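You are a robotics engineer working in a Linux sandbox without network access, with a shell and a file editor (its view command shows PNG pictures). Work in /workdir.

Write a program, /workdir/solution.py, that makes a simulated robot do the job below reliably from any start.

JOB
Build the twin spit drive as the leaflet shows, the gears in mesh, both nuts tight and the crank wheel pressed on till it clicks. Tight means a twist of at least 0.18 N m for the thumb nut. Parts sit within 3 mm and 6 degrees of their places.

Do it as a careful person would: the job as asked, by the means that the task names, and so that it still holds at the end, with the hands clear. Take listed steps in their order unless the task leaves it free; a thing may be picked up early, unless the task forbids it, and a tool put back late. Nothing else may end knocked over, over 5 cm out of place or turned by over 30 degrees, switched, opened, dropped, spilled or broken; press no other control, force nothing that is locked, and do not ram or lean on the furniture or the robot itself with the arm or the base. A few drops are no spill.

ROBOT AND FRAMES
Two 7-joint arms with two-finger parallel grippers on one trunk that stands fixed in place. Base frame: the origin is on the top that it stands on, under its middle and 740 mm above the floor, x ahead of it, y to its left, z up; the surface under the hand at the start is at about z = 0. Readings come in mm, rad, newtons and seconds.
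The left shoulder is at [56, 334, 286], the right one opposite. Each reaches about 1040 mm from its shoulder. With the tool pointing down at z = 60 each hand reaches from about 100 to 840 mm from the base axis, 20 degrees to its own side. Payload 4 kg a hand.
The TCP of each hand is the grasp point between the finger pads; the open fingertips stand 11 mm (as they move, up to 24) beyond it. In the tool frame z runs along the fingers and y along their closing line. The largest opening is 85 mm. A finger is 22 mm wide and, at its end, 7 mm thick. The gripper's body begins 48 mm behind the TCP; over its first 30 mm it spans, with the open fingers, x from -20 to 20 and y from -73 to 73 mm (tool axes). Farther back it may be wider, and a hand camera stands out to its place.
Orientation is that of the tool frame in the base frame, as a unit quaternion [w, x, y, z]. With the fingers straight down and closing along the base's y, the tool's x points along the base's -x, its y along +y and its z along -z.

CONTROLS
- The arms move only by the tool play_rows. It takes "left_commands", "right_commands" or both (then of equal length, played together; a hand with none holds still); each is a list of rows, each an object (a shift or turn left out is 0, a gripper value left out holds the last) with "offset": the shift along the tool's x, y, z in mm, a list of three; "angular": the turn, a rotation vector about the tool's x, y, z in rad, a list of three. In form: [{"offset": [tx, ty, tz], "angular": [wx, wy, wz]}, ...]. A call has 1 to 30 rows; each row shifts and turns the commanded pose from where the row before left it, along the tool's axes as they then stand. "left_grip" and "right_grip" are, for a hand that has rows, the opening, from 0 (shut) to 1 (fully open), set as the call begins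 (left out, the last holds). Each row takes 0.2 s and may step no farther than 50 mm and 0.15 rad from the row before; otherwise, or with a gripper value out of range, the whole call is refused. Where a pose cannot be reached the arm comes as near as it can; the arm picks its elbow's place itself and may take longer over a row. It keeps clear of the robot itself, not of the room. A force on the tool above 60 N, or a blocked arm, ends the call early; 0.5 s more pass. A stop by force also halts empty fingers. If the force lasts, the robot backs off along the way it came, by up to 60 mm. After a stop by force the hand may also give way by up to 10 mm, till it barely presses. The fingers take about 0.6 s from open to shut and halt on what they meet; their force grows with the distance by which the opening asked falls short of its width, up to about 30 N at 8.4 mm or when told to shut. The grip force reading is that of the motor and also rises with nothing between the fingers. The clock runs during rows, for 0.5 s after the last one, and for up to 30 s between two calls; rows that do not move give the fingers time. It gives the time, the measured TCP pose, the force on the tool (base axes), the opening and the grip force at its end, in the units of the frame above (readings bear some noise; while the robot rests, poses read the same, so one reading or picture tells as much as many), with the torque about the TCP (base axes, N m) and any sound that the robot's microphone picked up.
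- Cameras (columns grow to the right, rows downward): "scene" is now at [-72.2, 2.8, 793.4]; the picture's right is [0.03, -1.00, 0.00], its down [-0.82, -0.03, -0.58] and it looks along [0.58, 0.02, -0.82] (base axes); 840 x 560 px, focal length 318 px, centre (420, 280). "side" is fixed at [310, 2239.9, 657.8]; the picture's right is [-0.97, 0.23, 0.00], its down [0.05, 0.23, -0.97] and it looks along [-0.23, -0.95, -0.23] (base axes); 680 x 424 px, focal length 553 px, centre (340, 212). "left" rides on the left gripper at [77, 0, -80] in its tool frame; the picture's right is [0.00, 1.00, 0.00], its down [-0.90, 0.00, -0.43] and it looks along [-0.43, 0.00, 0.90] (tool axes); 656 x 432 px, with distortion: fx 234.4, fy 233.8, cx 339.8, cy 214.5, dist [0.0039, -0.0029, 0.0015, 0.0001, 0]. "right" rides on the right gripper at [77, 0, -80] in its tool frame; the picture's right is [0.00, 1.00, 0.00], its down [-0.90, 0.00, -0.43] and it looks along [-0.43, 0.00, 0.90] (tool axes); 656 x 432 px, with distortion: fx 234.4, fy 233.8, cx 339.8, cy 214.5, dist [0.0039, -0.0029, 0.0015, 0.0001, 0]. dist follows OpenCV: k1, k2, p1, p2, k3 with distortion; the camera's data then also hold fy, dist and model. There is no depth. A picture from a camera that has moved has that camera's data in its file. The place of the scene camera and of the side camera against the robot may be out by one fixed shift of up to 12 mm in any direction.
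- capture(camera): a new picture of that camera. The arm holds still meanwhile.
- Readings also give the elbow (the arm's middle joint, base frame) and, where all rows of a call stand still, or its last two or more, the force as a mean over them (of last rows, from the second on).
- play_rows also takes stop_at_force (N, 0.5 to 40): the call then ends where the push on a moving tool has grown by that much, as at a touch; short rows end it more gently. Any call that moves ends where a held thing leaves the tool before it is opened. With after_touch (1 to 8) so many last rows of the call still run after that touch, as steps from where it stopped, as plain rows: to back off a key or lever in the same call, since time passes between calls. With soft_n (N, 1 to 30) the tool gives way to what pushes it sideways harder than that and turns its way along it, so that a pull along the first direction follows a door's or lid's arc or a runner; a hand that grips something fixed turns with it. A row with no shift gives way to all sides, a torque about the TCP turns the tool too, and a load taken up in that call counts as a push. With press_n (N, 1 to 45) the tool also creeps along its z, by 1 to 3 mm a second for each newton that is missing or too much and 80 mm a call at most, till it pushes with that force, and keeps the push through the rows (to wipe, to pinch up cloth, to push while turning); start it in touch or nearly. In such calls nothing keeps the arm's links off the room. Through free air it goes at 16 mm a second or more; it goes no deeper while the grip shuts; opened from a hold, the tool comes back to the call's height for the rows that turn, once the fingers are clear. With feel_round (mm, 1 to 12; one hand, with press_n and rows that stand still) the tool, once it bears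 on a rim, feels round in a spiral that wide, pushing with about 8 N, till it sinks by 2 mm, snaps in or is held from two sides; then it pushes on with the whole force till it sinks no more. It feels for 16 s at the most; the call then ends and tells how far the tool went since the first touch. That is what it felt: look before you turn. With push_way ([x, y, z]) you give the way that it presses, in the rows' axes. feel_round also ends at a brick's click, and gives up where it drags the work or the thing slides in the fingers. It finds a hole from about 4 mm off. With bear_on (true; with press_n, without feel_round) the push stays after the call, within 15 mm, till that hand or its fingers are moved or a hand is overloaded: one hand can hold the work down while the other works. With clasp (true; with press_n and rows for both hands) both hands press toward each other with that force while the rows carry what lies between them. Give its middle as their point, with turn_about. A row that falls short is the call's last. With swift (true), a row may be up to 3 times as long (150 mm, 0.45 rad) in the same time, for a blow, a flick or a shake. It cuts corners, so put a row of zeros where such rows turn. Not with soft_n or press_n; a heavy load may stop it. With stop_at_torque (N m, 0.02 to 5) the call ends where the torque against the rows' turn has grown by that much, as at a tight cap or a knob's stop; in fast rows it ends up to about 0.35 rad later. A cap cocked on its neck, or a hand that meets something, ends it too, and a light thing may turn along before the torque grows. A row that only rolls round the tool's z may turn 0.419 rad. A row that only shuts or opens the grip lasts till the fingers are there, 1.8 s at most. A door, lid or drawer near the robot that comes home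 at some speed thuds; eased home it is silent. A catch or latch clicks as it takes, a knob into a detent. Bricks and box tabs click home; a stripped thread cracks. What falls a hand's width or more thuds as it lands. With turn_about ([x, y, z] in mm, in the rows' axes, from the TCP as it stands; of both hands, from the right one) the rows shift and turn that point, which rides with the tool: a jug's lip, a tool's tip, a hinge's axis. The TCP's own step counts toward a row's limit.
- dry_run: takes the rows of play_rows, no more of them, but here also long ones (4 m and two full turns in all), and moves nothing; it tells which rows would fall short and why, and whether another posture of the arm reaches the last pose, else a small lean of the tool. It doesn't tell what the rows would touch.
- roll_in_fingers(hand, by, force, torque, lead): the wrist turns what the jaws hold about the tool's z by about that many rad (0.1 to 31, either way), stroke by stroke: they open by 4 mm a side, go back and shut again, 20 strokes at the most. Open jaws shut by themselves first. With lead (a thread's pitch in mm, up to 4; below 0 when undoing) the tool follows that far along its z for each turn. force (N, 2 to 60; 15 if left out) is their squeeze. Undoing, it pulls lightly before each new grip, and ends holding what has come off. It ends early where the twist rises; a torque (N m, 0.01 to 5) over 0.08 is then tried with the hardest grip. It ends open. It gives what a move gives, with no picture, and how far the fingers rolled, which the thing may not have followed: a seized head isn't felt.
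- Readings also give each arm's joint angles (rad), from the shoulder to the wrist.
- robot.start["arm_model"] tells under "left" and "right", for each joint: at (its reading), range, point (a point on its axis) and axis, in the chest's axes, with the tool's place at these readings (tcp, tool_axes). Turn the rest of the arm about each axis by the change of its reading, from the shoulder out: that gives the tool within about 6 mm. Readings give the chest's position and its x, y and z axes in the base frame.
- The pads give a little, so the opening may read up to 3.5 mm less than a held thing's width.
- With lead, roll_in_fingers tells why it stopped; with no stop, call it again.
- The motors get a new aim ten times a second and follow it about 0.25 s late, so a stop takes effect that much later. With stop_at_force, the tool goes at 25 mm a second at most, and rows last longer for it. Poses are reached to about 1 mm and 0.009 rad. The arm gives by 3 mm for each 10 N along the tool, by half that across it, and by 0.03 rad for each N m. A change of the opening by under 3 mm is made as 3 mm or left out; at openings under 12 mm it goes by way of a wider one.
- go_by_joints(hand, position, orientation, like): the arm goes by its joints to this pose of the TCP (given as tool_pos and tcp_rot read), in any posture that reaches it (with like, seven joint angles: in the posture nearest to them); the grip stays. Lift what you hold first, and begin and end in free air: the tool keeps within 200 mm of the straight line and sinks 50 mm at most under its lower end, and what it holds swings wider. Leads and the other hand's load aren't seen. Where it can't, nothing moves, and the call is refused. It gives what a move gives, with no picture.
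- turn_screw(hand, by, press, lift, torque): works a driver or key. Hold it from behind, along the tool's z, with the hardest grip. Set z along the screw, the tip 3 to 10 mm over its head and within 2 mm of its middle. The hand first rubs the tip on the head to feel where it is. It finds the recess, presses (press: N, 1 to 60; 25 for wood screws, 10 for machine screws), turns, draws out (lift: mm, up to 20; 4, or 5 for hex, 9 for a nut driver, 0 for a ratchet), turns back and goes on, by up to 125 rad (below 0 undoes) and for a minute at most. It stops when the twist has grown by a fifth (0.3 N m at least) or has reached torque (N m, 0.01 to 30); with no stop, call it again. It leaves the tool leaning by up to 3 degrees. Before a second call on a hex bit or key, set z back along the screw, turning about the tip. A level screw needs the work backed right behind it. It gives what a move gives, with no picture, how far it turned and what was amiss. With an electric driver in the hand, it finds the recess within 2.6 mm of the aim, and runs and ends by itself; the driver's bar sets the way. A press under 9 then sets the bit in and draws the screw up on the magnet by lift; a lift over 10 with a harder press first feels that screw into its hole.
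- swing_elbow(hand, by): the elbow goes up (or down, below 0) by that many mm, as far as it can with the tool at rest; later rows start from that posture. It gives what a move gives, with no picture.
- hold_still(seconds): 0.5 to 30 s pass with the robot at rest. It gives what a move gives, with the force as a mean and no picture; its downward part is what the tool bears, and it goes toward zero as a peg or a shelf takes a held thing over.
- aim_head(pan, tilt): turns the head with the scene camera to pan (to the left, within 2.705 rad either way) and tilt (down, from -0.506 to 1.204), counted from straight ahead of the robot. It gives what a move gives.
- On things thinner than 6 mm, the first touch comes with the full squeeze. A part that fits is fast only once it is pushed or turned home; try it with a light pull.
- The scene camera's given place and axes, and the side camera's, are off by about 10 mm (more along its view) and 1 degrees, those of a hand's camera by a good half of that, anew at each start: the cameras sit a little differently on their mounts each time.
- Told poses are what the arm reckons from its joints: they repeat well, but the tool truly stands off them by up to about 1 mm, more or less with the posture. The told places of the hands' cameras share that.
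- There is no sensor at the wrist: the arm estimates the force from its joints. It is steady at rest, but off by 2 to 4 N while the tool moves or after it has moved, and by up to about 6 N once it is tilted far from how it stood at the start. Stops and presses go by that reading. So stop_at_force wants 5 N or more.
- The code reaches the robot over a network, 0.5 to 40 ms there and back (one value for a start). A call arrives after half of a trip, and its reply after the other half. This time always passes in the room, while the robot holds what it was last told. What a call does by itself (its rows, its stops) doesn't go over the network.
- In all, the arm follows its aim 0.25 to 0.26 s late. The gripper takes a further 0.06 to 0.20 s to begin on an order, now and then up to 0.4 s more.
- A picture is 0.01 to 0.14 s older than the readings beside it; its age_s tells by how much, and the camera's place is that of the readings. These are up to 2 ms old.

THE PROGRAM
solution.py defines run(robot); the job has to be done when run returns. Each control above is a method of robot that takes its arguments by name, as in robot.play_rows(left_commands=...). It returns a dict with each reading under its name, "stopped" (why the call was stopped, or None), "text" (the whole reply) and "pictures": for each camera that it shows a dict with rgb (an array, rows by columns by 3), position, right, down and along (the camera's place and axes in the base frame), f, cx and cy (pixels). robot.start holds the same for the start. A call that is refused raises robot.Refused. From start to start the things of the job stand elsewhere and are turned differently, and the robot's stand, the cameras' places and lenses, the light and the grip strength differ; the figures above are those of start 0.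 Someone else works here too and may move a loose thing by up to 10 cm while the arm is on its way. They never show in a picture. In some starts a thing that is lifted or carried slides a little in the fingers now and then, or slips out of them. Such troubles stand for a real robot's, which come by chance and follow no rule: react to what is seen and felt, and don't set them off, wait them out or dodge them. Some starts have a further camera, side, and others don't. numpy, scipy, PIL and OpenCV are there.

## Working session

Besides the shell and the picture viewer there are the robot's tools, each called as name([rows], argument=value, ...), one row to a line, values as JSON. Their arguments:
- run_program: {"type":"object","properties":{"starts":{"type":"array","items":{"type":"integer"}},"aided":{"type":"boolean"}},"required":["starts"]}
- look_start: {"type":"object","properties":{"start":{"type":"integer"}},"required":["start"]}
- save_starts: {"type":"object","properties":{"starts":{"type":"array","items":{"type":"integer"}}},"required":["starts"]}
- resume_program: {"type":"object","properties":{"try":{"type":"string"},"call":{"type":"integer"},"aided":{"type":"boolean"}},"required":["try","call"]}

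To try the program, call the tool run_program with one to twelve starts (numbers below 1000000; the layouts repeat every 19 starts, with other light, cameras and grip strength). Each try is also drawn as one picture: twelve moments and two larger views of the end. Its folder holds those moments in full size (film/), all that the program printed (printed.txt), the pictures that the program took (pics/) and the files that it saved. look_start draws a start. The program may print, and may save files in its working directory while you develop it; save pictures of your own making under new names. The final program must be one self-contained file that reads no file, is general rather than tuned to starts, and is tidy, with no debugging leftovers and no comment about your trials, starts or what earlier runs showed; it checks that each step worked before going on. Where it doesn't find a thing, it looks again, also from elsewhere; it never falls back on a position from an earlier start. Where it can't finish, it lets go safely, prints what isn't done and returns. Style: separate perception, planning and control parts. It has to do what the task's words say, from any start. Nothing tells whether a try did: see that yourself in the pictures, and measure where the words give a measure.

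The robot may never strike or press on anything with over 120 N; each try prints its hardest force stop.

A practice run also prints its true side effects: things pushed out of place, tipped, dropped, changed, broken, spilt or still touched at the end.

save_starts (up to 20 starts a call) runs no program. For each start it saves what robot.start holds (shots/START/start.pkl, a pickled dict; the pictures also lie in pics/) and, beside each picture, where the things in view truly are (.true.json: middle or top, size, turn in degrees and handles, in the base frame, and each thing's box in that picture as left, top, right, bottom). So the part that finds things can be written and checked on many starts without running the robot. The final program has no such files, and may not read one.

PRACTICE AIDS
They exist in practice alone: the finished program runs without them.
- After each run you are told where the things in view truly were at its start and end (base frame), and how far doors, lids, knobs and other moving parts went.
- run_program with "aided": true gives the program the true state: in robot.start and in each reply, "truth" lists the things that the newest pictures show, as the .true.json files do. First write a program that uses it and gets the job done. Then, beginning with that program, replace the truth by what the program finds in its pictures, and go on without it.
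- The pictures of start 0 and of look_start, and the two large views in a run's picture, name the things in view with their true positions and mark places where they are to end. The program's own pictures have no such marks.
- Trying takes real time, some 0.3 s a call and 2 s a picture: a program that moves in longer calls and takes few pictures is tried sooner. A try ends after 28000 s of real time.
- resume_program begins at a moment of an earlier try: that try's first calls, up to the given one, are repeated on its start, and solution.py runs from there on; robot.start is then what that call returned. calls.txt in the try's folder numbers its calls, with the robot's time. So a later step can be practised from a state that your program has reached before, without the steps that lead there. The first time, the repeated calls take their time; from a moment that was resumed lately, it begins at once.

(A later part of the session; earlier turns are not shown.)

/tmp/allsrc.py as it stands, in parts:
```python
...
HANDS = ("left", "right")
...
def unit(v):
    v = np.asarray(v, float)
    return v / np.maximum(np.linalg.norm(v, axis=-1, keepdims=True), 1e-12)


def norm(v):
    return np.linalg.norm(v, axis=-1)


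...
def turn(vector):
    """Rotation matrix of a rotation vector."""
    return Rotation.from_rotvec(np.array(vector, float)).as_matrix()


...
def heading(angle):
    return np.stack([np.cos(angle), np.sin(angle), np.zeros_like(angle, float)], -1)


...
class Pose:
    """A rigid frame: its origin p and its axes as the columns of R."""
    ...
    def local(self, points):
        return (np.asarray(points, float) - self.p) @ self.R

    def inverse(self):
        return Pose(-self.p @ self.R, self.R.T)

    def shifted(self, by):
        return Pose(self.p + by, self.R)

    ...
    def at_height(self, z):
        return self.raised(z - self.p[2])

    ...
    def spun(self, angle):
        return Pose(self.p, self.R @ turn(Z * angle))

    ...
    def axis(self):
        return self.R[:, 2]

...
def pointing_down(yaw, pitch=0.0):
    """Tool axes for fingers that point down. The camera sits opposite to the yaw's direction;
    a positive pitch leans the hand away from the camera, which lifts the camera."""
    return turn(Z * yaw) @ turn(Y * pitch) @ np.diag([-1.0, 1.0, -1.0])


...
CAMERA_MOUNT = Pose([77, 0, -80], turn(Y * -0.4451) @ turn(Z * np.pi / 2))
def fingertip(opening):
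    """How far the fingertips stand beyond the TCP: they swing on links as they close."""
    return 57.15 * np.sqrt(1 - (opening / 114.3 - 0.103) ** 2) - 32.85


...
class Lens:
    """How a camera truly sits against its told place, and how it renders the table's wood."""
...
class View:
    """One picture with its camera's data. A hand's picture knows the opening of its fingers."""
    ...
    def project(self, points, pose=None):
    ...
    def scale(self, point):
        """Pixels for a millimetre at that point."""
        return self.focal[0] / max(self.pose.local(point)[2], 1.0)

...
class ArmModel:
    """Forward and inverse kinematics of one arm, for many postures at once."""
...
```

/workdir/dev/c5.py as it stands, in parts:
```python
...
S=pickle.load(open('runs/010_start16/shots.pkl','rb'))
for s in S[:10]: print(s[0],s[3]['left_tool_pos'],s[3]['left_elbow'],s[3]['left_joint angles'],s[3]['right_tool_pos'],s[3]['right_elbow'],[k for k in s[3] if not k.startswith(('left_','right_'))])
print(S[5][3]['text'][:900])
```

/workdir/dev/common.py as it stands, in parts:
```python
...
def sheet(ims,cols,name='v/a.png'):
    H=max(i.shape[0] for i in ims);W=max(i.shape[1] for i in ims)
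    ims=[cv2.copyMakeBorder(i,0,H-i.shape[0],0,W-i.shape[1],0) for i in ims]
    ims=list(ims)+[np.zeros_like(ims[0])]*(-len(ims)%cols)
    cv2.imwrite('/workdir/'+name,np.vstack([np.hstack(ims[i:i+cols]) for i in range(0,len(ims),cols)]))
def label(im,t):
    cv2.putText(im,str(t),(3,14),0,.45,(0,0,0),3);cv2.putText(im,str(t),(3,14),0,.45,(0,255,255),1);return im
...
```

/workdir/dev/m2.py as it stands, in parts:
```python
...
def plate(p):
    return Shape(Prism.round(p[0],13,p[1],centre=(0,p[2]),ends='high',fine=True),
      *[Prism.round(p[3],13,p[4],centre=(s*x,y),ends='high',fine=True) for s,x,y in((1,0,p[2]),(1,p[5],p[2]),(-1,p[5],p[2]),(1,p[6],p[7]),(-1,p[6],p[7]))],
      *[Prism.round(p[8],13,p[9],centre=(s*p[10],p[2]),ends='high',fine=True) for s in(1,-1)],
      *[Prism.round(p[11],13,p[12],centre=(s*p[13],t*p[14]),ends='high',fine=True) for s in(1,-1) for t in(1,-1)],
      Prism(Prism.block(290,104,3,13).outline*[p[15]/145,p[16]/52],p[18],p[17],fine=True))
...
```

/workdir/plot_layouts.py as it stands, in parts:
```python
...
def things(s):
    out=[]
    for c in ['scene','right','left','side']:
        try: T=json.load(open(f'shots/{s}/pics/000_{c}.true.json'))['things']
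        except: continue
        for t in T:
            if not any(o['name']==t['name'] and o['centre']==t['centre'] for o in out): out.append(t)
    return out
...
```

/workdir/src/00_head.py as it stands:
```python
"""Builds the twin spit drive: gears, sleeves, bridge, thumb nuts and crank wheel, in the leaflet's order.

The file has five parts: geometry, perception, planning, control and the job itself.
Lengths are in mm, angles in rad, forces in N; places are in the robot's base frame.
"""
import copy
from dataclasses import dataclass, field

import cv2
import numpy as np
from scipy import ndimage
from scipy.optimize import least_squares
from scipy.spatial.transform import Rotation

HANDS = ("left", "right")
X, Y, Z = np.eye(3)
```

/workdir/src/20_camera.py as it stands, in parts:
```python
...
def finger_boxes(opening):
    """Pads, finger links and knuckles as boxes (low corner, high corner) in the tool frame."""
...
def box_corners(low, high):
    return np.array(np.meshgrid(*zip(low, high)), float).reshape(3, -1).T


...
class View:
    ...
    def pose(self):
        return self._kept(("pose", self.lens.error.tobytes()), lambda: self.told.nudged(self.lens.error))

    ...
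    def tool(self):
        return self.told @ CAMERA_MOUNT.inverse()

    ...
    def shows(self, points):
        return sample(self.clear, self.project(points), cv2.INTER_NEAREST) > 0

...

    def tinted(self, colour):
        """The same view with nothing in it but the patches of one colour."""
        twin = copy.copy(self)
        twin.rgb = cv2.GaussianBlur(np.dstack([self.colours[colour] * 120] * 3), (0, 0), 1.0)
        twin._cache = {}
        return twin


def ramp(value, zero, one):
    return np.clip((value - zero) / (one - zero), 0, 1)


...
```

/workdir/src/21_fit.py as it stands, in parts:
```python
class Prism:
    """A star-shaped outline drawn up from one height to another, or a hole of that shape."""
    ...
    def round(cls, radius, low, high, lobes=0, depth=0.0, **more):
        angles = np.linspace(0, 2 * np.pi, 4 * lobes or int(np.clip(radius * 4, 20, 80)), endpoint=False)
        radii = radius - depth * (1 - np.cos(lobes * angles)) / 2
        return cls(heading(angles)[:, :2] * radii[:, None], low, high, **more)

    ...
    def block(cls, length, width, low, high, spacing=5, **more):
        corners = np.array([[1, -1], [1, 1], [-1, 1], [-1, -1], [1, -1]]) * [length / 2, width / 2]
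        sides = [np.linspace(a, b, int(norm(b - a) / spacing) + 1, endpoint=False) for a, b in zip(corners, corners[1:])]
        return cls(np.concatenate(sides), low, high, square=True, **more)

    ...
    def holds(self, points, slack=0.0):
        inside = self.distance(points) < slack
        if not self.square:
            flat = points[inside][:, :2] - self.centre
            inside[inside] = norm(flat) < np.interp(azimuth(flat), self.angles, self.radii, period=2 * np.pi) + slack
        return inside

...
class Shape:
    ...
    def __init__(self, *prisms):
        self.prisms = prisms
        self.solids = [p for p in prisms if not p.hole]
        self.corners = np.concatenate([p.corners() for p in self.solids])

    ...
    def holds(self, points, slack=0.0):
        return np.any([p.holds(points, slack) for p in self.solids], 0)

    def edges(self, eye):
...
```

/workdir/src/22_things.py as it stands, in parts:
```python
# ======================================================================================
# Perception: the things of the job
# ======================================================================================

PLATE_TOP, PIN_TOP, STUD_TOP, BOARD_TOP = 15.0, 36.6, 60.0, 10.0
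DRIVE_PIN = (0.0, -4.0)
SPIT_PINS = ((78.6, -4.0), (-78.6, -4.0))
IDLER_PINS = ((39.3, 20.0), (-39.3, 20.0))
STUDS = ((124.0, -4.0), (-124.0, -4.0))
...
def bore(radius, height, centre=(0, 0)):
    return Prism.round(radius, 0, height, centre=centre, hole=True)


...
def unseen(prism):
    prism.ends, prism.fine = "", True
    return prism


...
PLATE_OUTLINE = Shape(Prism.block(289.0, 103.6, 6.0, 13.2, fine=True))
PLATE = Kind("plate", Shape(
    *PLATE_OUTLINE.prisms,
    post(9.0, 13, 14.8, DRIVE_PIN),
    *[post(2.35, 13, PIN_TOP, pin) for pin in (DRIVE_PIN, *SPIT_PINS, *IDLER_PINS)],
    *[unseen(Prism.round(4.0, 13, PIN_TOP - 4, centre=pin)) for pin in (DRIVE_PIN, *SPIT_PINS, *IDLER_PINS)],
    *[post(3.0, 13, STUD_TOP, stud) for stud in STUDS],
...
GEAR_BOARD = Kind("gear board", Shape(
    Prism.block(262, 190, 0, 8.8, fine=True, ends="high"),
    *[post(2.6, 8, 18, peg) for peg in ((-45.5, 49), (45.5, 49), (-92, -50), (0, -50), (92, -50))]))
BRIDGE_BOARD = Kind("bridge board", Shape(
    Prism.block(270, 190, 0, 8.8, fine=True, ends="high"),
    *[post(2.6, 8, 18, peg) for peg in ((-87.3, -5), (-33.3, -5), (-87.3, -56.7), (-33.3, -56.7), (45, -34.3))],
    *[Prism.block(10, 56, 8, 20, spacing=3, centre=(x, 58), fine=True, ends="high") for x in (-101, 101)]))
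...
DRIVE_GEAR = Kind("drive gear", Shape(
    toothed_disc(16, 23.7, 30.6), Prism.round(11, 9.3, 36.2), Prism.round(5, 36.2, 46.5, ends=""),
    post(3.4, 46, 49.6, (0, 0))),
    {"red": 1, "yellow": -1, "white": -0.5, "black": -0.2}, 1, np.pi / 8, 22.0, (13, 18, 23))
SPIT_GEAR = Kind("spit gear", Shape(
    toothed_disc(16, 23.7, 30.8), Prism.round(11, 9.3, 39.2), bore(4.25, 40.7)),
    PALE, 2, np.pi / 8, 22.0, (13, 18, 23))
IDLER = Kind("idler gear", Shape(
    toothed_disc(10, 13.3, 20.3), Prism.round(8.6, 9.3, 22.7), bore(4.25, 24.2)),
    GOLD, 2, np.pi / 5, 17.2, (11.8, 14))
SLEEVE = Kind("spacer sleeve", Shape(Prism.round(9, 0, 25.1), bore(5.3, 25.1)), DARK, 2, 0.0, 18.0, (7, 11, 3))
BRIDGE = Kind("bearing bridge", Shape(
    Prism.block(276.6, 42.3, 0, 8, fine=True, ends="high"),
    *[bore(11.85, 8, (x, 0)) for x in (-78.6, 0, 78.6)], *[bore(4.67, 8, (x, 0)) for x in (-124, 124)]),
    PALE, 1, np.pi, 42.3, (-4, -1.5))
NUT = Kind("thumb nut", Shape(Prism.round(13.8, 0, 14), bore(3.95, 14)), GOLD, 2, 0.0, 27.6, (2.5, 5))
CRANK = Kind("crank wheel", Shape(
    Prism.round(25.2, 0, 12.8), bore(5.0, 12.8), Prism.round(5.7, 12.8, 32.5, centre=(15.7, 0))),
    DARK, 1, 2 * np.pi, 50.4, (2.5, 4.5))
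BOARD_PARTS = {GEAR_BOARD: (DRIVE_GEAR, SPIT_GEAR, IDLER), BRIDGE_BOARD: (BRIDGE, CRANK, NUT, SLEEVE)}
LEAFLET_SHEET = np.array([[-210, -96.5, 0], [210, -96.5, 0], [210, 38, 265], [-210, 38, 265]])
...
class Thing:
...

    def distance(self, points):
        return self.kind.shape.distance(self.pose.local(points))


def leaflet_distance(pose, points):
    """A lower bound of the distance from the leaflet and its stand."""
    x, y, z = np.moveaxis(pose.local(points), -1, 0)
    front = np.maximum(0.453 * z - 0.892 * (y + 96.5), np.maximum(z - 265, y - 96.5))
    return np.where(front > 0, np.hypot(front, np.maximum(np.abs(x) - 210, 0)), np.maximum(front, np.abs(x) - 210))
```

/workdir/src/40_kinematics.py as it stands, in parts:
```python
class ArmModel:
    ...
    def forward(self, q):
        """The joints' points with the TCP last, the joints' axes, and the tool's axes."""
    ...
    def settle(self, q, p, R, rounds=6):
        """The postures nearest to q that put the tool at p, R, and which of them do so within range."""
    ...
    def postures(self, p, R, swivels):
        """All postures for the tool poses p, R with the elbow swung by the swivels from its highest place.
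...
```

View /workdir/v/a.png

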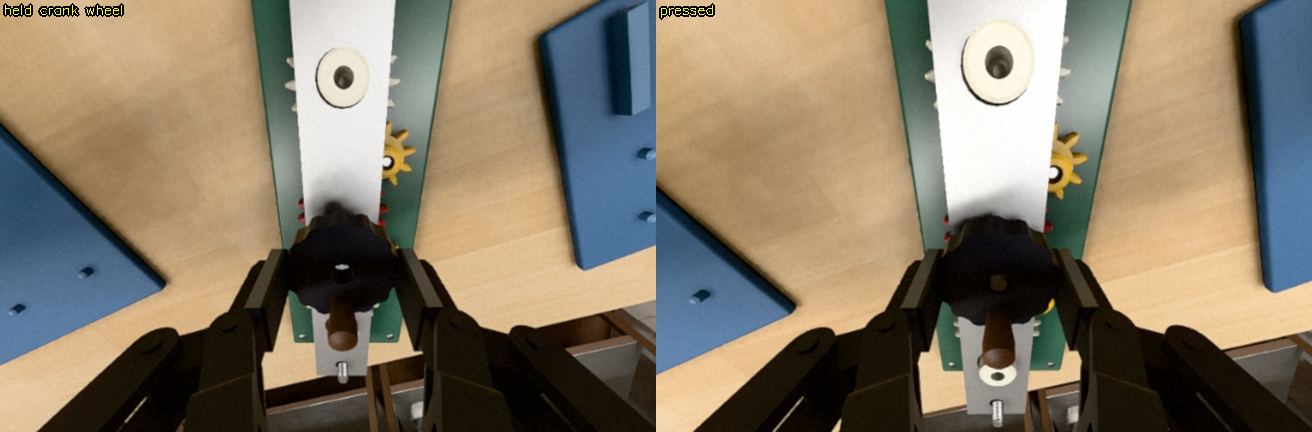

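View /workdir/runs/010_start16/film.png

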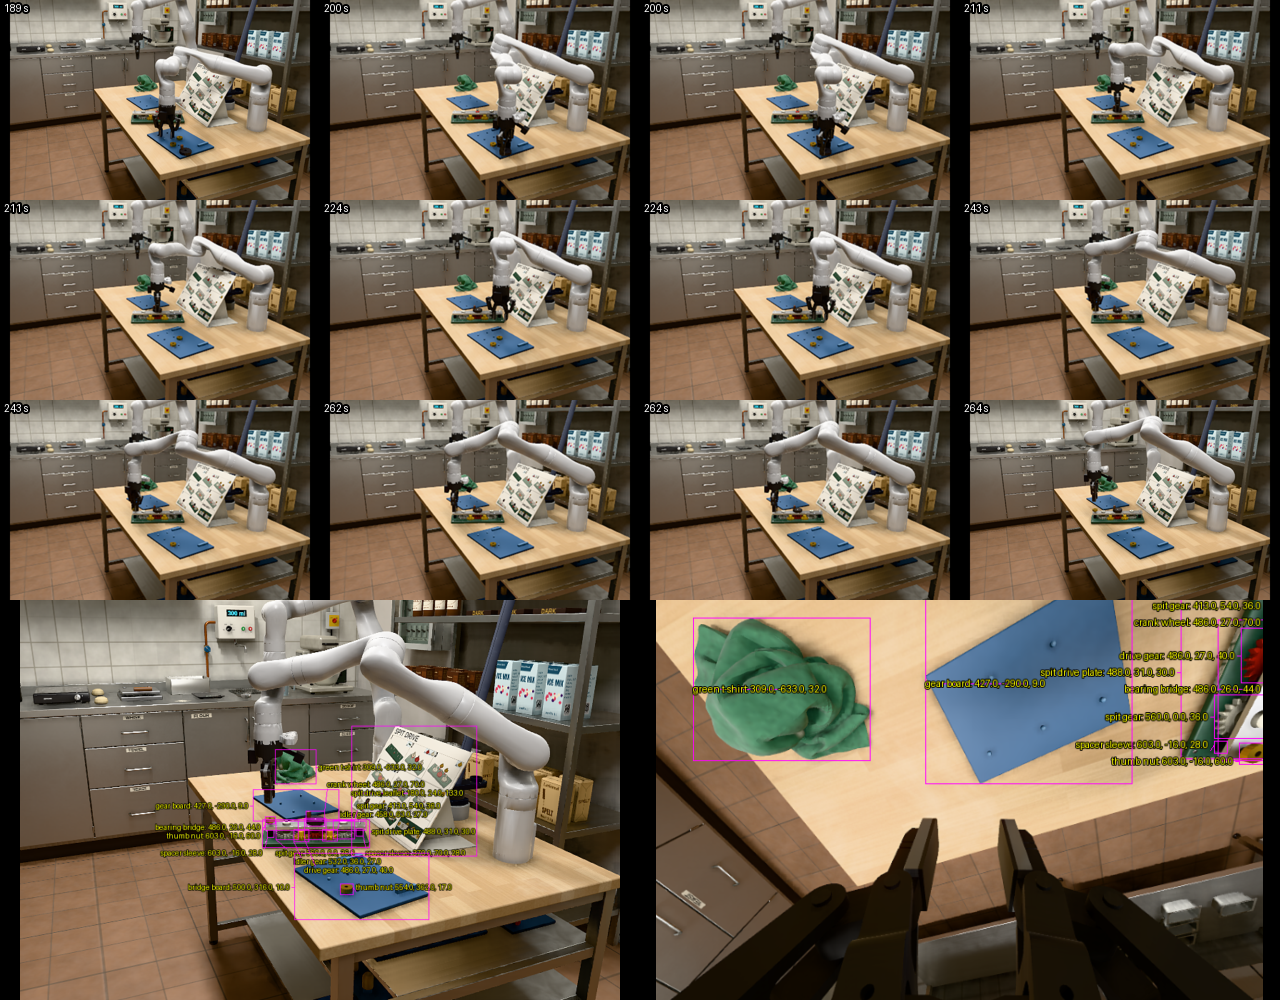

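```bash
cd /workdir
python3 - <<'E'
s=open('/workdir/src/00_head.py').read()
s=s.replace('''import copy
from dataclasses import dataclass, field
''','''import copy
import functools
import itertools
from dataclasses import dataclass, field
''').replace("from scipy import ndimage\nfrom scipy.optimize import least_squares\n","from scipy.sparse.csgraph import dijkstra\n")
open('/workdir/src/00_head.py','w').write(s)

s=open('/workdir/src/21_fit.py').read()
s=s.replace('''        return np.any([p.holds(points, slack) for p in self.solids], 0)
''','''        inside = np.any([p.holds(points, slack) for p in self.solids], 0)
        for hole in self.holes:
            inside &= ~hole.holds(points, -slack)
        return inside
''').replace('''        self.solids = [p for p in prisms if not p.hole]
''','''        self.solids, self.holes = [p for p in prisms if not p.hole], [p for p in prisms if p.hole]
''')
open('/workdir/src/21_fit.py','w').write(s)

s=open('/workdir/src/22_things.py').read()
s=s.replace('''    *PLATE_OUTLINE.prisms,
''','''    *PLATE_OUTLINE.prisms, unseen(Prism.block(285, 99.6, 0, PLATE_TOP - 0.5)),
''')
s=s.replace('''Prism.block(262, 190, 0, 8.8, fine=True, ends="high"),''','''Prism.block(262, 190, 0, 8.8, fine=True, ends="high"), unseen(Prism.block(259, 187, 0, BOARD_TOP)),''')
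s=s.replace('''Prism.block(270, 190, 0, 8.8, fine=True, ends="high"),''','''Prism.block(270, 190, 0, 8.8, fine=True, ends="high"), unseen(Prism.block(267, 187, 0, BOARD_TOP)),''')
s=s.replace('''Prism.round(25.2, 0, 12.8), bore(5.0, 12.8)''','''Prism.round(26.1, 0, 12.8, lobes=14, depth=2.0, fine=True), bore(5.0, 12.8)''').replace('2 * np.pi, 50.4,','2 * np.pi, 51.9,')
open('/workdir/src/22_things.py','w').write(s)

s=open('/workdir/src/20_camera.py').read()
s=s.replace('''    def tinted(self, colour):''','''    def would_show(self, tool, points):
        """Which points this hand's camera would see with the tool elsewhere."""
        return self.shows(self.tool(tool.local(points)))

    def tinted(self, colour):''')
open('/workdir/src/20_camera.py','w').write(s)
s=open('/workdir/src/40_kinematics.py').read()
if not s.startswith('# ='):
    s='''# ======================================================================================
# Planning: the arms' postures, and the room that they need
# ======================================================================================

'''+s
open('/workdir/src/40_kinematics.py','w').write(s)
E
cat > src/41_room.py <<'E'
def box_points(low, high, spacing):
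    """Points on the faces of a box."""
    ticks = [np.linspace(a, b, int(np.ceil((b - a) / spacing)) + 1) for a, b in zip(low, high)]
    grid = np.stack(np.meshgrid(*ticks), -1).reshape(-1, 3)
    return grid[((grid == grid.min(0)) | (grid == grid.max(0))).any(1)]


HAND_POINTS = np.concatenate([box_points(low, high, 14) for low, high in (
    ((-20, -64, -78), (20, 64, -50)), ((-38, -42, -160), (38, 42, -78)), ((-44, -44, -330), (44, 44, -160)),
    ((54, -23, -110), (100, 23, -68)), ((-63, -25, -137), (-36, 25, -88)), ((40, -48, -195), (88, 48, -135)))])
HAND_BALLS = np.array([[0, 0, -240, 56], [0, 0, -170, 56], [0, 0, -105, 62], [70, 0, -160, 50], [77, 0, -88, 38],
                       [0, 38, -40, 42], [0, -38, -40, 42], [0, 0, 5, 42]], float)
HEAD_POST = np.column_stack([np.linspace([-25, 0, 40], [-75, 0, 820], 12), np.full(12, 55)])
CLUTTER_TOP = 70.0      # nothing loose on the table but the leaflet stands higher


@functools.cache
def finger_points(opening):
    return np.concatenate([box_points(low, high, 3 if high[2] > -10 else 6) for low, high in finger_boxes(opening)])


def placed(points, p, R):
    """Points of the tool frame, for each of many tool poses."""
    return p[:, None] + points @ R.transpose(0, 2, 1)


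class Heights:
    """How high the things on the table stand, for each square millimetre."""
    CORNER, SIZE = np.array([-400, -1000]), (1700, 2000)

    def __init__(self, things, leaflet):
        self.top, self.grown = np.zeros(self.SIZE, np.float32), {}
        solids = [thing.pose(prism.corners()) for thing in things for prism in thing.kind.shape.solids]
        if leaflet is None:
            self.top += LEAFLET_SHEET[2, 2]
        else:
            for front in np.linspace(LEAFLET_SHEET[0], LEAFLET_SHEET[3], 28):
                solids.append(leaflet(box_corners(front - [10, 10, 0], [220, 106, front[2] + 10])))
        for corners in sorted(solids, key=lambda c: c[:, 2].max()):
            if leaflet is not None:
                outline = np.round((corners[:, :2] - self.CORNER)[:, ::-1] * 16).astype(np.int32)
                cv2.fillConvexPoly(self.top, cv2.convexHull(outline), float(corners[:, 2].max()), shift=4)

    def under(self, points, margin):
        """The greatest height within a margin round each point."""
        if margin not in self.grown:
            disc = cv2.getStructuringElement(cv2.MORPH_ELLIPSE, (2 * margin + 1,) * 2)
            self.grown[margin] = cv2.dilate(self.top, disc)
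        cells = np.clip(np.round(points[..., :2] - self.CORNER).astype(int), 0, np.array(self.SIZE) - 1)
        return self.grown[margin][cells[..., 0], cells[..., 1]]

    def room(self, points, margin):
        """How far each set of points stays above the things."""
        return (points[..., 2] - self.under(points, margin)).min(-1)


def arm_balls(model, q):
    """Balls that cover an arm: 4 on its base, 6 on the upper arm, 4 on the forearm, then those of the hand."""
    points, _, R = model.forward(q)
    foot = points[:, 1] * [1, 1, 0]
    links = [np.linspace(a, b, count + 1, axis=1)[:, 1:] for a, b, count in (
        (foot, points[:, 1], 4), (points[:, 1], points[:, 3], 6), (points[:, 3], points[:, 5], 4))]
    centres = np.concatenate(links + [placed(HAND_BALLS[:, :3], points[:, 7], R)], 1)
    return centres, np.r_[[56] * 4, [64] * 6, [60] * 4, HAND_BALLS[:, 3]]


def ball_gaps(centres, radii, others, other_radii):
    return (norm(centres[:, :, None] - others[:, None]) - radii[:, None] - other_radii).min((1, 2))


class ArmSpace:
    """Where one arm may go while the other stands still."""
    SWIVELS = np.array([0, -0.35, 0.35, -0.7, 0.7, -1.1, 1.1])

    def __init__(self, model, joints, other_balls, heights, leaflet):
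        self.model, self.joints, self.heights, self.leaflet = model, np.array(joints, float), heights, leaflet
        self.fixed = np.concatenate([other_balls, HEAD_POST])

    def arm_room(self, q):
        """How far the arm stays from the leaflet, the table, the rest of the robot and itself."""
        centres, radii = arm_balls(self.model, q)
        links, link_radii = centres[:, 4:14], radii[4:14]
        gaps = [ball_gaps(centres[:, 4:], radii[4:], self.fixed[None, :, :3], self.fixed[:, 3]),
                ball_gaps(centres[:, 14:], radii[14:], centres[:, :8], radii[:8]) + 10,
                (links[..., 2] - link_radii).min(1) - CLUTTER_TOP, centres[..., 0].min(1) + 170]
        if self.leaflet is None:
            gaps.append((links[:, 1:, 2] - link_radii[1:]).min(1) - LEAFLET_SHEET[2, 2])
        else:
            gaps.append((leaflet_distance(self.leaflet, links) - link_radii).min(1))
        return np.min(gaps, 0)

    def travel_room(self, q, carried):
        """The room of the arm, and of the hand and what it carries above all that stands on the table."""
        points, _, R = self.model.forward(q)
        moved = placed(np.concatenate([HAND_POINTS[::3], carried]), points[:, 7], R)
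        above = np.minimum(self.heights.room(moved, 22) - 8, moved[..., 2].min(1) - CLUTTER_TOP)
        return np.minimum(self.arm_room(q), above)

    def strain(self, q):
        """How awkward postures are: near a limit, stretched out, low in the elbow or near other things."""
        room, margin = self.arm_room(q), self.model.margin(q)
        cost = (3 * ramp(margin, 0.4, 0.1) + 3 * ramp(np.abs(q[:, 3]), 0.7, 0.2) + 2 * ramp(np.abs(q[:, 5]), 0.4, 0.1)
                + 2 * ramp(room, 45, 10) + (700 - self.model.forward(q)[0][:, 3, 2]) / 250)
        return np.where((room > 10) & (margin > 0.06), cost, np.inf)

    def best_postures(self, p, R, rise):
        """For tool poses that are reached by a straight move from p + rise: the posture there, and its cost."""
        joints, costs = np.zeros((len(p), 7)), np.full(len(p), np.inf)
        q, which = self.model.postures(p, R, self.SWIVELS)
        if len(q):
            above, ok = self.model.settle(q, (p + rise)[which], R[which], 4)
            change = np.abs(above - self.joints)
            cost = np.maximum(self.strain(q), self.strain(above)) + 0.3 * change.max(1) + 0.15 * change[:, :6].sum(1)
            cost[~ok | (np.abs(above - q).max(1) > 0.9)] = np.inf
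            for i in np.argsort(-cost):
                joints[which[i]], costs[which[i]] = above[i], cost[i]
        return joints, costs

    def route(self, goal, carried, seed=0):
        """Postures that lead to the goal by straight moves of the joints, or None."""
        ends = np.array([self.joints, goal])
        slack = min(0.0, self.travel_room(ends, carried).min() - 1)
        if not seed and self._passable(*ends, carried, slack):
            return [goal]
        points, _, R = self.model.forward(ends)
        nodes, chance = [ends], np.random.default_rng(seed)
        for lift in (0, 40, 100, 180, 260):
            raised, _ = self.model.settle(ends, points[:, 7] + lift * Z, R)
            nodes.append(np.linspace(*raised, 5)[(lift == 0):5 - (lift == 0)])
        nodes.append(np.concatenate(nodes)[chance.integers(0, 25, 250)] + chance.normal(0, 0.45, (250, 7)))
        nodes = np.concatenate(nodes)
        usable = (self.model.margin(nodes) > 0.08) & (self.travel_room(nodes, carried) > slack)
        usable[:2] = True
        nodes = nodes[usable][:110]
        lengths = np.abs(nodes[:, None] - nodes).max(2) + 0.1 * norm(nodes[:, None] - nodes) + 0.3
        lengths[0, 1] = lengths[1, 0] = 0
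        checked = set()
        for _ in range(600):
            before = dijkstra(lengths, indices=1, return_predecessors=True)[1]
            path = [0]
            while path[-1] not in (1, -9999):
                path.append(before[path[-1]])
            if path[-1] != 1:
                return None
            for a, b in itertools.pairwise(path):
                if (a, b) not in checked and not self._passable(nodes[a], nodes[b], carried, slack):
                    lengths[a, b] = lengths[b, a] = 0
                    break
                checked.add((a, b))
            else:
                return list(nodes[path[1:]])
        return None

    def _passable(self, a, b, carried, slack):
        q = np.linspace(a, b, int(norm(b - a) / 0.07) + 3)
        tcp = self.model.forward(q)[0][:, 7]
        strays = norm(tcp - np.linspace(tcp[0], tcp[-1], len(q))).max() > 160
        sinks = tcp[:, 2].min() < tcp[[0, -1], 2].min() - 35
        return not strays and not sinks and self.travel_room(q, carried).min() > slack


E
grep -n "" src/22_things.py | sed -n 28,52p
```

```text
28:
29:def unseen(prism):
30:    prism.ends, prism.fine = "", True
31:    return prism
32:
33:
34:@dataclass(eq=False)
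35:class Kind:
36:    """A kind of thing: its shape, its look, and how the fingers take it."""
37:    name: str
38:    shape: Shape
39:    colours: dict = field(default_factory=dict)     # what each colour within its outline counts for
40:    count: int = 1
41:    period: float = 0.0                             # the turn after which it looks the same; 0 if it is round
42:    width: float = 0.0                              # across the place where it is gripped
43:    grip_levels: tuple = ()                         # how far down the fingertips may reach on it, best first
44:
45:    @property
46:    def height(self):
47:        return self.shape.corners[:, 2].max()
48:
49:    @property
50:    def radius(self):
51:        return norm(self.shape.corners[:, :2]).max()
52:
```

```bash
cd /workdir; python3 - <<'E'
s=open('/workdir/src/22_things.py').read()
s=s.replace('''    grip_levels: tuple = ()                         # how far down the fingertips may reach on it, best first
''','''    grip_top: float = 0.0                           # where that place ends
    grip_levels: tuple = ()                         # how far down the fingertips may reach on it, best first
    reversible: bool = False                        # whether it is the same upside down
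''')
s=s.replace("np.pi / 8, 22.0, (13, 18, 23))\nSPIT","np.pi / 8, 22.0, 36, (13, 18, 23))\nSPIT").replace("PALE, 2, np.pi / 8, 22.0, (13, 18, 23))","PALE, 2, np.pi / 8, 22.0, 39, (13, 18, 23))")
s=s.replace("17.2, (11.8, 14))","17.2, 23, (11.8, 14))").replace("DARK, 2, 0.0, 18.0, (7, 11, 3))","DARK, 2, 0.0, 18.0, 25, (7, 11, 3), True)")
s=s.replace("42.3, (-4, -1.5))","42.3, 8, (-4, -1.5), True)").replace("27.6, (2.5, 5))","27.6, 14, (4, 2.5, 6), True)").replace("51.9, (2.5, 4.5))","51.9, 13, (2.5, 4.5))")
s=s.replace('''    def distance(self, points):
        return self.kind.shape.distance(self.pose.local(points))
''','''    @property
    def corners(self):
        return self.pose(self.kind.shape.corners)

    def distance(self, points):
        return self.kind.shape.distance(self.pose.local(points))
''')
s=s.replace('''    @property
    def body(self):''','''    @property
    def flip(self):
        return Pose(Z * self.height, turn(X * np.pi))

    @property
    def body(self):''')
open('/workdir/src/22_things.py','w').write(s)
E
cat > src/42_plans.py <<'E'
# ======================================================================================
# Planning: grips, places and views
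# ======================================================================================

SPINS = np.linspace(0, 2 * np.pi, 24, endpoint=False)
PITCHES = np.radians([0, 12, -12, 24, -24, 36, -36, 45, -45, 55, 65])
CARRY_HEIGHT = 88.0


@dataclass
class Approach:
    """A tool pose, and the place and posture from which a straight move leads to it."""
    hand: str
    tool: Pose
    hover: Pose
    joints: np.ndarray
    opening: float
    cost: float


@functools.cache
def grips(kind):
    """The ways to hold a kind of part, each as the tool's pose in the part's frame before any spin, with a cost."""
    found = []
    for pitch, (rank, level), side in itertools.product(PITCHES, enumerate(kind.grip_levels), (-6, 0, 4)):
        if abs(pitch) < (0.3, 0.0, 0.7)[np.sign(side) + 1]:
            continue
        R = pointing_down(0.0, pitch)
        crossing = level + (11 + side) * abs(np.sin(pitch))
        tool = Pose(Z * crossing - R @ [side * np.sign(pitch), 0, fingertip(kind.width)], R)
        contact = min(kind.grip_top - max(crossing, 0), (11 - side) / max(abs(np.sin(pitch)), 1e-6))
        near = tool(np.concatenate([HAND_POINTS, finger_points(round(kind.width + 8))]))
        if contact > 5.5 and kind.shape.distance(near).min() > 1.0:
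            found.append((tool, 3 * abs(pitch) + 0.4 * rank + 1.5 * ramp(contact, 11, 5)))
    return found


def stacked(poses):
    return np.array([pose.p for pose in poses]), np.array([pose.R for pose in poses])


class Planner:
    """Chooses hands, grips and views for the table as it is known. One arm works while the other rests."""

    def __init__(self, models, table, joints):
        """joints(hand) gives an arm's present posture."""
        self.models, self.table, self.joints, self.rests = models, table, joints, {}

    def heights(self, without=None):
        return Heights([thing for thing in self.table.things if thing is not without], self.table.leaflet)

    def space(self, hand, heights, other_joints=None):
        other = HANDS[1 - HANDS.index(hand)]
        centres, radii = arm_balls(self.models[other], self.rest(other) if other_joints is None else other_joints)
        return ArmSpace(self.models[hand], self.joints(hand), np.column_stack([centres[0], radii]), heights,
                        self.table.leaflet)

    def rest(self, hand):
        """A posture high up and out to the arm's own side."""
        if hand not in self.rests:
            model = self.models[hand]
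            place = np.array([330, 560 * np.sign(model.shoulder[1]), 370])
            space = ArmSpace(model, self.joints(hand), np.zeros((0, 4)), None, None)
            p, R = stacked([Pose(place, pointing_down(yaw)) for yaw in SPINS])
            joints, costs = space.best_postures(p, R, 0 * p)
            self.rests[hand] = joints[costs.argmin()]
        return self.rests[hand]

    def route(self, hand, goal, carried, seed=0, without=None):
        other = HANDS[1 - HANDS.index(hand)]
        return self.space(hand, self.heights(without), self.joints(other)).route(goal, carried, seed)

    def _rate(self, hand, heights, tools, width, openings, lowest):
        """Approaches for tool poses at which the fingers work at that width and open wider on the way.
        lowest: the height of the lowest point of the fingers or of their load at each pose."""
        p, R = stacked(tools)
        ways = unit(Z - R[:, :, 1] * R[:, 2, 1:2])
        costs, chosen = np.full(len(p), np.inf), np.zeros(len(p))
        level = np.flatnonzero(ways[:, 2] > 0.88)
        for extra, opening in zip((0.0, 1.2), openings):
            cost = np.full(len(p), np.inf)
            cost[level] = extra + self._finger_cost(heights, p[level], R[level], ways[level], width, opening)
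            costs, chosen = np.minimum(costs, cost), np.where(cost < costs, opening, chosen)
        fit = np.flatnonzero(np.isfinite(costs))
        rise = ways * (np.maximum(CARRY_HEIGHT - lowest, 35) / ways[:, 2].clip(0.5))[:, None]
        for share in (0, 0.5, 1):
            fit = fit[heights.room(placed(HAND_POINTS, p[fit] + share * rise[fit], R[fit]), 10) > 4]
        joints, strain = self.space(hand, heights).best_postures(p[fit], R[fit], rise[fit])
        approaches = [None] * len(p)
        for i, q, more in zip(fit, joints, strain):
            if np.isfinite(more):
                approaches[i] = Approach(hand, tools[i], tools[i].shifted(rise[i]), q, chosen[i], costs[i] + more)
        return approaches

    @staticmethod
    def _finger_cost(heights, p, R, ways, width, opening):
        points = np.concatenate([finger_points(round(w)) for w in (width, opening)])
        points = placed(points[points[:, 2] > -30], p, R)
        sweeps = (0,) if ways[:, 2].min(initial=1) > 0.999 else (0, 12, 28)
        tight, near, wide = (np.min([heights.room(points + s * ways[:, None], margin) for s in sweeps], 0)
                             for margin in (1, 3, 6))
        return np.where(tight > 1.2, 3.0 * (near < 1.2) + 1.0 * (wide < 1.2), np.inf)

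    def _setdowns(self, hand, heights, kind, held, seats):
        """Approaches that bring a part, held in each of several ways, to each of the seats."""
        tools = [seat @ hold.inverse() for hold in held for seat in seats]
        lowest = np.tile([seat.p[2] - 4 for seat in seats], len(held))
        found = self._rate(hand, heights, tools, kind.width, (kind.width + 12, kind.width + 7), lowest)
        return [min(filter(None, found[i:i + len(seats)]), key=lambda a: a.cost, default=None)
                for i in range(0, len(found), len(seats))]

    def place(self, hand, thing, held, seats):
        return self._setdowns(hand, self.heights(thing), thing.kind, [held], seats)[0]

    def pick(self, thing, seats, hands=HANDS, straight=False):
        """The best grip on a part from which it can be set on one of the seats, or None.
        straight: the tool has to lie along the part's axis."""
        kind, heights, best = thing.kind, self.heights(thing), None
        faces = [thing.pose] + [thing.pose @ kind.flip] * (kind.reversible and thing.pose.tilt > 1.0)
        spins = (0, np.pi) if kind is BRIDGE else SPINS
        for hand in hands:
            for steepest, flattest in ((0.0, -1.0), (0.45, 0.0), (np.pi, 0.45))[:1 if straight else 3]:
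                options = [(tool, cost) for tool, cost in grips(kind)
                           if flattest < np.arccos(np.clip(-tool.R[2, 2], -1, 1)) <= steepest + 1e-6]
                if not options or (best and best.cost < min(cost for _, cost in options)):
                    continue
                setdowns = self._setdowns(hand, heights, kind, [tool.inverse() for tool, _ in options], seats)
                tries = [(face.spun(spin) @ tool, cost + setdown.cost) for (tool, cost), setdown in zip(options, setdowns)
                         if setdown for face in faces for spin in spins]
                tries = [(tool, cost) for tool, cost in tries if tool.R[2, 2] < -0.35]
                if not tries:
                    continue
                lowest = np.full(len(tries), thing.corners[:, 2].min())
                found = self._rate(hand, heights, [tool for tool, _ in tries], kind.width,
                                   (kind.width + 18, kind.width + 10), lowest)
                for approach, (tool, cost) in zip(found, tries):
                    if approach:
                        approach.cost += cost + 1.5 * np.arccos(min(1.0, -tool.R[2, 2])) + 4 * abs(tool.R[2, 1])
                        best = approach if best is None or approach.cost < best.cost else best
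        return best

    def touch(self, hands, tools, opening):
        """The best of several tool poses for working with empty fingers at that opening, or None."""
        heights = self.heights()
        lowest = np.array([tool.p[2] - 45 for tool in tools])
        found = [a for hand in hands for a in self._rate(hand, heights, tools, opening, (opening,), lowest)]
        return min(filter(None, found), key=lambda a: a.cost, default=None)

    def look(self, cameras, points, distances, used=()):
        """Where one of the hands' cameras sees most of the points, from another side than the used places.
        cameras: a view by each of those hands."""
        heights, centre, best = self.heights(), (points.min(0) + points.max(0)) / 2, None
        tools, costs = [], []
        for yaw, pitch, aside, far in itertools.product(
                SPINS[::2], (0, 0.3, -0.3, -0.6, 0.6), (0, -0.4, 0.4), distances):
            R = pointing_down(yaw, pitch)
            aim = R @ unit([-0.1, aside, 1])
            tools.append(Pose(centre - far * aim - R @ CAMERA_MOUNT.p, R))
            alike = [ramp(norm(aim - unit(centre - eye)), 0.55, 0.15) for eye in used]
            costs.append(4 * (1 + aim[2]) + 0.5 * abs(pitch) + 2.5 * np.log(far / distances[0]) + 4 * sum(alike))
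        p, R = stacked(tools)
        hand_points = placed(np.concatenate([HAND_POINTS[::3], finger_points(85)[::9]]), p, R)
        free = np.flatnonzero((heights.room(hand_points, 22) > 20) & (hand_points[..., 2].min(1) > CARRY_HEIGHT))
        for hand, camera in cameras.items():
            cost = np.array([costs[i] + 12 * (1 - camera.would_show(tools[i], points).mean()) for i in free])
            order = np.argsort(cost)[:200]
            chosen = free[order]
            joints, strain = self.space(hand, heights).best_postures(p[chosen], R[chosen], 0 * p[chosen])
            for i, q, total in zip(chosen, joints, cost[order] + strain):
                if np.isfinite(total) and (best is None or total < best.cost):
                    best = Approach(hand, tools[i], tools[i], q, 85.0, total)
        return best


E
cat > dev/mock.py <<'E'
from common import *
import plot_layouts as pl
KINDS={k.name:k for k in(PLATE,GEAR_BOARD,BRIDGE_BOARD,DRIVE_GEAR,SPIT_GEAR,IDLER,SLEEVE,BRIDGE,NUT,CRANK)}
class Tab: pass
def truth_table(s,rng=None):
    rng=rng or np.random.default_rng(s)
    T=Tab();T.things=[];T.leaflet=None;seen=[]
    for t in pl.things(s)+[u for u in pl.things((s+19)%38) if u['name'] not in [w['name'] for w in pl.things(s)]]:
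        c=np.array(t['centre'],float);R=turn(Z*np.radians(t['yaw']))
        if t['name']=='spit drive leaflet': T.leaflet=Pose(c*[1,1,0],R)
        k=KINDS.get(t['name'])
        if k is None: continue
        if t['tilt']>1: R=turn(heading(rng.uniform(0,6.28))*np.radians(t['tilt']))@R
        if k in(PLATE,GEAR_BOARD,BRIDGE_BOARD): th=Thing(k,Pose(c*[1,1,0],R))
        else:
            th=Thing(k,Pose(c-R@(Z*k.height/2),R))
            if t['tilt']<=1: th.pose=th.pose.at_height(t['foot_top_z'][0])
        T.things.append(th)
    return T
def models_of(s):
    st=pickle.load(open(f'/workdir/shots/{s}/start.pkl','rb'))
    chest=Pose(st['chest position'],np.array(st['chest axes']).T)
    return st,{h:ArmModel(st['arm_model'][h],chest) for h in HANDS}
E
cat > dev/p1.py <<'E'
from mock import *
for k in (DRIVE_GEAR,IDLER,SLEEVE,BRIDGE,NUT,CRANK): print(k.name,len(grips(k)),sorted({round(np.degrees(np.arcsin(t.R[2,0]))) for t,c in grips(k)}))
for s in map(int,sys.argv[1:]):
    st,M=models_of(s);T=truth_table(s);J={h:np.array(st[h+'_joint angles']) for h in HANDS}
    P=Planner(M,T,J.get);plate=[t for t in T.things if t.kind is PLATE][0].pose
    out=[];t0=time.time();tt=0
    def go(h,q,carried,wo=None):
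        global tt
        o=HANDS[1-HANDS.index(h)];n=''
        for hh,qq,c in((o,P.rest(o),finger_points(85)[::9]),(h,q,carried)):
            if np.abs(J[hh]-qq).max()<.01: continue
            r=P.route(hh,qq,c,without=wo if hh==h else None)
            if r is None: n+='X'
            else:
                n+=str(len(r));tt+=np.abs(np.diff([J[hh]]+r,axis=0)).max(1).sum()/.35
            J[hh]=qq
        return n
    steps=[(DRIVE_GEAR,DRIVE_PIN,15)]+[(k,p,z) for k,ps,z in((SPIT_GEAR,SPIT_PINS,15),(IDLER,IDLER_PINS,15),(SLEEVE,STUDS,15),(BRIDGE,[DRIVE_PIN],40),(NUT,STUDS,48),(CRANK,[DRIVE_PIN],53)) for p in ps]
    for k,pin,z in steps:
        seat=plate@Pose([*pin,z]);seats=[seat.spun(a) for a in ((0,np.pi) if k is BRIDGE else SPINS)]
        c=[t for t in T.things if t.kind is k and not t.fitted]
        if not c: out.append(k.name[:5]+' absent');continue
        th=c[0];a=P.pick(th,seats,straight=k is NUT);tag=''
        if a is None and k is NUT: a=P.pick(th,seats);tag='STAGE'
        if a is None: out.append(k.name[:5]+f' NONE({np.degrees(th.pose.tilt):.0f})');th.fitted=True;th.pose=seat;continue
        face=th.pose if (a.tool.inverse()@th.pose).R[2,2]<0 else th.pose@k.flip
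        held=a.tool.inverse()@face
        n=go(a.hand,a.joints,finger_points(round(a.opening))[::9])
        b=P.place(a.hand,th,held,seats)
        if b: n+='/'+go(a.hand,b.joints,np.concatenate([finger_points(round(k.width))[::9],held(k.shape.corners[::5])]),th)
        out.append(f"{k.name[:5]} {a.hand[0]}{tag} c{a.cost:.1f} p{np.degrees(np.arccos(min(1,-held.R[2,2]))):.0f} t{np.degrees(np.pi-a.tool.tilt):.0f} r{n}"+('' if b else ' NOPLACE'))
        th.fitted=True;th.pose=seat
    print(s,round(time.time()-t0),'s travel',round(tt),' | '.join(out),flush=True)
E
python3 dev/p1.py 16 0 1
```

```text
drive gear 60 [-45, -36, -24, -12, 0, 12, 24, 36, 45, 55, 65]
idler gear 20 [-45, -36, -24, -12, 0, 12, 24, 36, 45, 55, 65]
spacer sleeve 62 [-45, -36, -24, -12, 0, 12, 24, 36, 45, 55, 65]
bearing bridge 21 [-36, -24, -12, 0, 12, 24, 36, 45, 55]
thumb nut 30 [-45, -36, -24, -12, 0, 12, 24, 36, 45, 55, 65]
crank wheel 20 [-45, -36, -24, -12, 0, 12, 24, 36, 45, 55, 65]Traceback (most recent call last):
  File "/workdir/dev/p1.py", line 5, in <module>
    P=Planner(M,T,J.get);plate=[t for t in T.things if t.kind is PLATE][0].pose
                               ~~~~~~~~~~~~~~~~~~~~~~~~~~~~~~~~~~~~~~~~^^^
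IndexError: list index out of range
```

```bash
cd /workdir; sed -i "s/^import plot_layouts as pl/import plot_layouts as pl/" dev/mock.py; python3 - <<'E'
import os
os.chdir('/workdir')
import sys; sys.path.insert(0,'.')
import plot_layouts as pl
print([t['name'] for t in pl.things(16)][:3])
E
grep -n "PLATE = Kind" src/22_things.py; sed -i "s/^KINDS=.*/KINDS={k.name:k for k in(GEAR_BOARD,BRIDGE_BOARD,DRIVE_GEAR,SPIT_GEAR,IDLER,SLEEVE,BRIDGE,NUT,CRANK)};KINDS['spit drive plate']=PLATE/" dev/mock.py; python3 dev/p1.py 16 0 1 | tail -3
```

```text
['spit drive plate', 'spit gear', 'idler gear']
66:PLATE = Kind("plate", Shape(
16 58 s travel 55 drive r c1.7 p0 t0 r11/1 | spit  r c1.8 p0 t0 r1/1 | spit  r c1.5 p0 t0 r1/1 | idler r c4.3 p12 t12 r1/1 | idler r c4.0 p12 t12 r1/1 | space r c4.0 p12 t12 r1/1 | space l c3.6 p0 t0 r11/1 | beari l c2.7 p0 t0 r1/1 | thumb l c3.3 p0 t0 r1/1 | thumb l c2.3 p0 t0 r1/1 | crank l c2.1 p0 t0 r1/1
0 55 s travel 72 drive r c1.5 p0 t0 r11/1 | spit  r c1.4 p0 t0 r1/1 | spit  r c1.4 p0 t0 r1/1 | idler r c3.4 p0 t0 r1/1 | idler r c3.9 p12 t12 r1/1 | space l c15.4 p45 t45 r11/2 | space l c5.2 p12 t12 r1/2 | beari l c3.4 p0 t0 r1/1 | thumb l c2.3 p0 t9 r1/1 | thumb l c3.3 p0 t0 r1/1 | crank l c3.4 p0 t23 r1/1
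1 70 s travel 47 drive l c2.3 p0 t0 r11/1 | spit  l c1.7 p0 t0 r1/1 | spit  l c2.7 p0 t0 r1/1 | idler l c2.7 p0 t0 r1/1 | idler l c3.0 p0 t0 r1/1 | space l c7.1 p24 t24 r1/1 | space NONE(90) | beari l c8.0 p24 t24 r1/2 | thumb lSTAGE c7.4 p24 t24 r1/1 | thumb lSTAGE c8.9 p36 t36 r1/1 | crank NONE(0)
```

```bash
cd /workdir; cat > dev/p2.py <<'E'
from mock import *
import cProfile,pstats
s=1
st,M=models_of(s);T=truth_table(s);J={h:np.array(st[h+'_joint angles']) for h in HANDS}
P=Planner(M,T,J.get);plate=[t for t in T.things if t.kind is PLATE][0].pose
for t in T.things: print(t.kind.name,t.pose.p,round(np.degrees(t.pose.tilt)),[round(norm((t.pose.p-M[h].shoulder)[:2])) for h in HANDS])
print(T.leaflet.p)
th=[t for t in T.things if t.kind is CRANK][0];H=P.heights(th)
for tool,c in grips(CRANK):
    tools=[th.pose.spun(a)@tool for a in SPINS];p,R=stacked(tools)
    fc=P._finger_cost(H,p,R,np.tile(Z,(24,1)),51.9,62)
    q,w=M['left'].postures(p,R,ArmSpace.SWIVELS)
    sp=P.space('left',H)
    print(round(np.degrees(np.arcsin(tool.R[2,0]))),round(c,1),''.join('.' if not np.isfinite(f) else 'o' for f in fc),''.join('x' if i in w else '.' for i in range(24)),''.join('x' if np.isfinite(x) else '.' for x in sp.best_postures(p,R,np.tile(Z*78,(24,1)))[1]))
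pr=cProfile.Profile();pr.enable()
th=[t for t in T.things if t.kind is IDLER][0]
a=P.pick(th,[(plate@Pose([*IDLER_PINS[0],15])).spun(a) for a in SPINS])
pr.disable();pstats.Stats(pr).sort_stats('cumtime').print_stats(14)
E
python3 dev/p2.py | cut -c1-150 | grep -v "^$"
```

```text
plate [497. 196.   0.] 0 [457, 684]
spit gear [ 306. -207.   10.] 0 [590, 275]
idler gear [245. -24.  10.] 0 [399, 358]
drive gear [ 369. -102.   10.] 0 [531, 384]
idler gear [312.  25.  10.] 0 [395, 435]
spit gear [435. -37.  10.] 0 [524, 476]
spacer sleeve [749. 396.  10.] 0 [692, 1001]
spacer sleeve [782.911 260.483   9.   ] 90 [726, 933]
bearing bridge [716. 446.  20.] 0 [666, 1016]
thumb nut [772. 339.  10.] 0 [712, 977]
thumb nut [815. 362.  10.] 0 [756, 1024]
crank wheel [866. 445.  10.] 0 [814, 1118]
gear board [334. -66.   0.] 0 [481, 381]
bridge board [757. 405.   0.] 0 [701, 1013]
[364. 427.   0.]
0 0.1 oooooooooooooooooooooooo ........................ ........................
0 1.0 oooooooooooooooooooooooo ........................ ........................
12 1.3 oooooooooooooooooooooooo ........................ ........................
12 2.2 oooooooooooooooooooooooo ........................ ........................
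-12 1.3 oooooooooooooooooooooooo ........................ ........................
-12 2.2 oooooooooooooooooooooooo ........................ ........................
24 1.9 oooooooooooooooooooooooo ...........xxxxxx....... ........................
24 2.5 oooooooooooooooooooooooo ...........xxxxxx....... ........................
24 2.8 oooooooooooooooooooooooo ...........xxxxxx....... ........................
-24 1.9 oooooooooooooooooooooooo xxxxx..................x ........................
-24 2.5 oooooooooooooooooooooooo xxxxx..................x ........................
-24 2.8 oooooooooooooooooooooooo xxxxx..................x ........................
36 2.7 oooooooooooooooooooooooo ..........xxxxxxxx...... ........................
36 3.6 oooooooooooooooooooooooo ..........xxxxxxxx...... ........................
-36 2.7 oooooooooooooooooooooooo xxxxxx................xx ........................
-36 3.6 oooooooooooooooooooooooo xxxxxx................xx ........................
45 3.4 oooooooooooooooooooooooo ..........xxxxxxxx...... ........................
-45 3.4 oooooooooooooooooooooooo xxxxxx................xx ........................
55 4.0 oooooooooooooooooooooooo ..........xxxxxxxx...... ........................
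65 4.7 oooooooooooooooooooooooo ..........xxxxxxxx...... ...............x........
         108691 function calls in 4.983 seconds
   Ordered by: cumulative time
   List reduced from 209 to 14 due to restriction <14>
   ncalls  tottime  percall  cumtime  percall filename:lineno(function)
        1    0.005    0.005    4.982    4.982 /tmp/allsrc.py:1098(pick)
       12    0.011    0.001    4.923    0.410 /tmp/allsrc.py:1056(_rate)
       13    0.026    0.002    3.573    0.275 /tmp/allsrc.py:928(best_postures)
        6    0.001    0.000    2.685    0.448 /tmp/allsrc.py:1087(_setdowns)
       26    0.004    0.000    2.362    0.091 /tmp/allsrc.py:921(strain)
       26    0.006    0.000    2.249    0.086 /tmp/allsrc.py:901(arm_room)
       52    0.796    0.015    2.060    0.040 /tmp/allsrc.py:889(ball_gaps)
      184    0.006    0.000    1.235    0.007 /tmp/allsrc.py:29(norm)
       26    0.181    0.007    1.151    0.044 /tmp/allsrc.py:770(settle)
       24    0.003    0.000    1.031    0.043 /tmp/allsrc.py:1078(_finger_cost)
      108    0.066    0.001    0.976    0.009 /tmp/allsrc.py:874(room)
     1925    0.959    0.000    0.959    0.000 {method 'reduce' of 'numpy.ufunc' objects}
       96    0.162    0.002    0.916    0.010 /tmp/allsrc.py:1083(<genexpr>)
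```

```bash
cd /workdir; cat > dev/p3.py <<'E'
from mock import *
ims=[]
for s,c in((1,'scene'),(16,'side'),(11,'scene'),(10,'scene')):
    st,M=models_of(s);T=truth_table(s)
    if c not in st['pictures']: c='scene'
    v=View(st['pictures'][c],Lens());k=1.1 if c=='scene' else 1.35
    im=cv2.resize(v.rgb[...,::-1],None,fx=k,fy=k,interpolation=cv2.INTER_CUBIC)
    for h in HANDS:
        C,r=arm_balls(M[h],np.array(st[h+'_joint angles']))
        for cc,rr in zip(C[0,:14],r):
            u=v.project(cc)*k
            if u[0]>-500: cv2.circle(im,tuple(int(x) for x in u),int(46*v.scale(cc)*k),(0,0,255),1)
    cv2.polylines(im,[(v.project(T.leaflet(LEAFLET_SHEET))*k).astype(np.int32)],True,(255,0,255),1)
    ims.append(label(im,s))
sheet(ims,2)
E
python3 dev/p3.py
```

```text
(no output)
```

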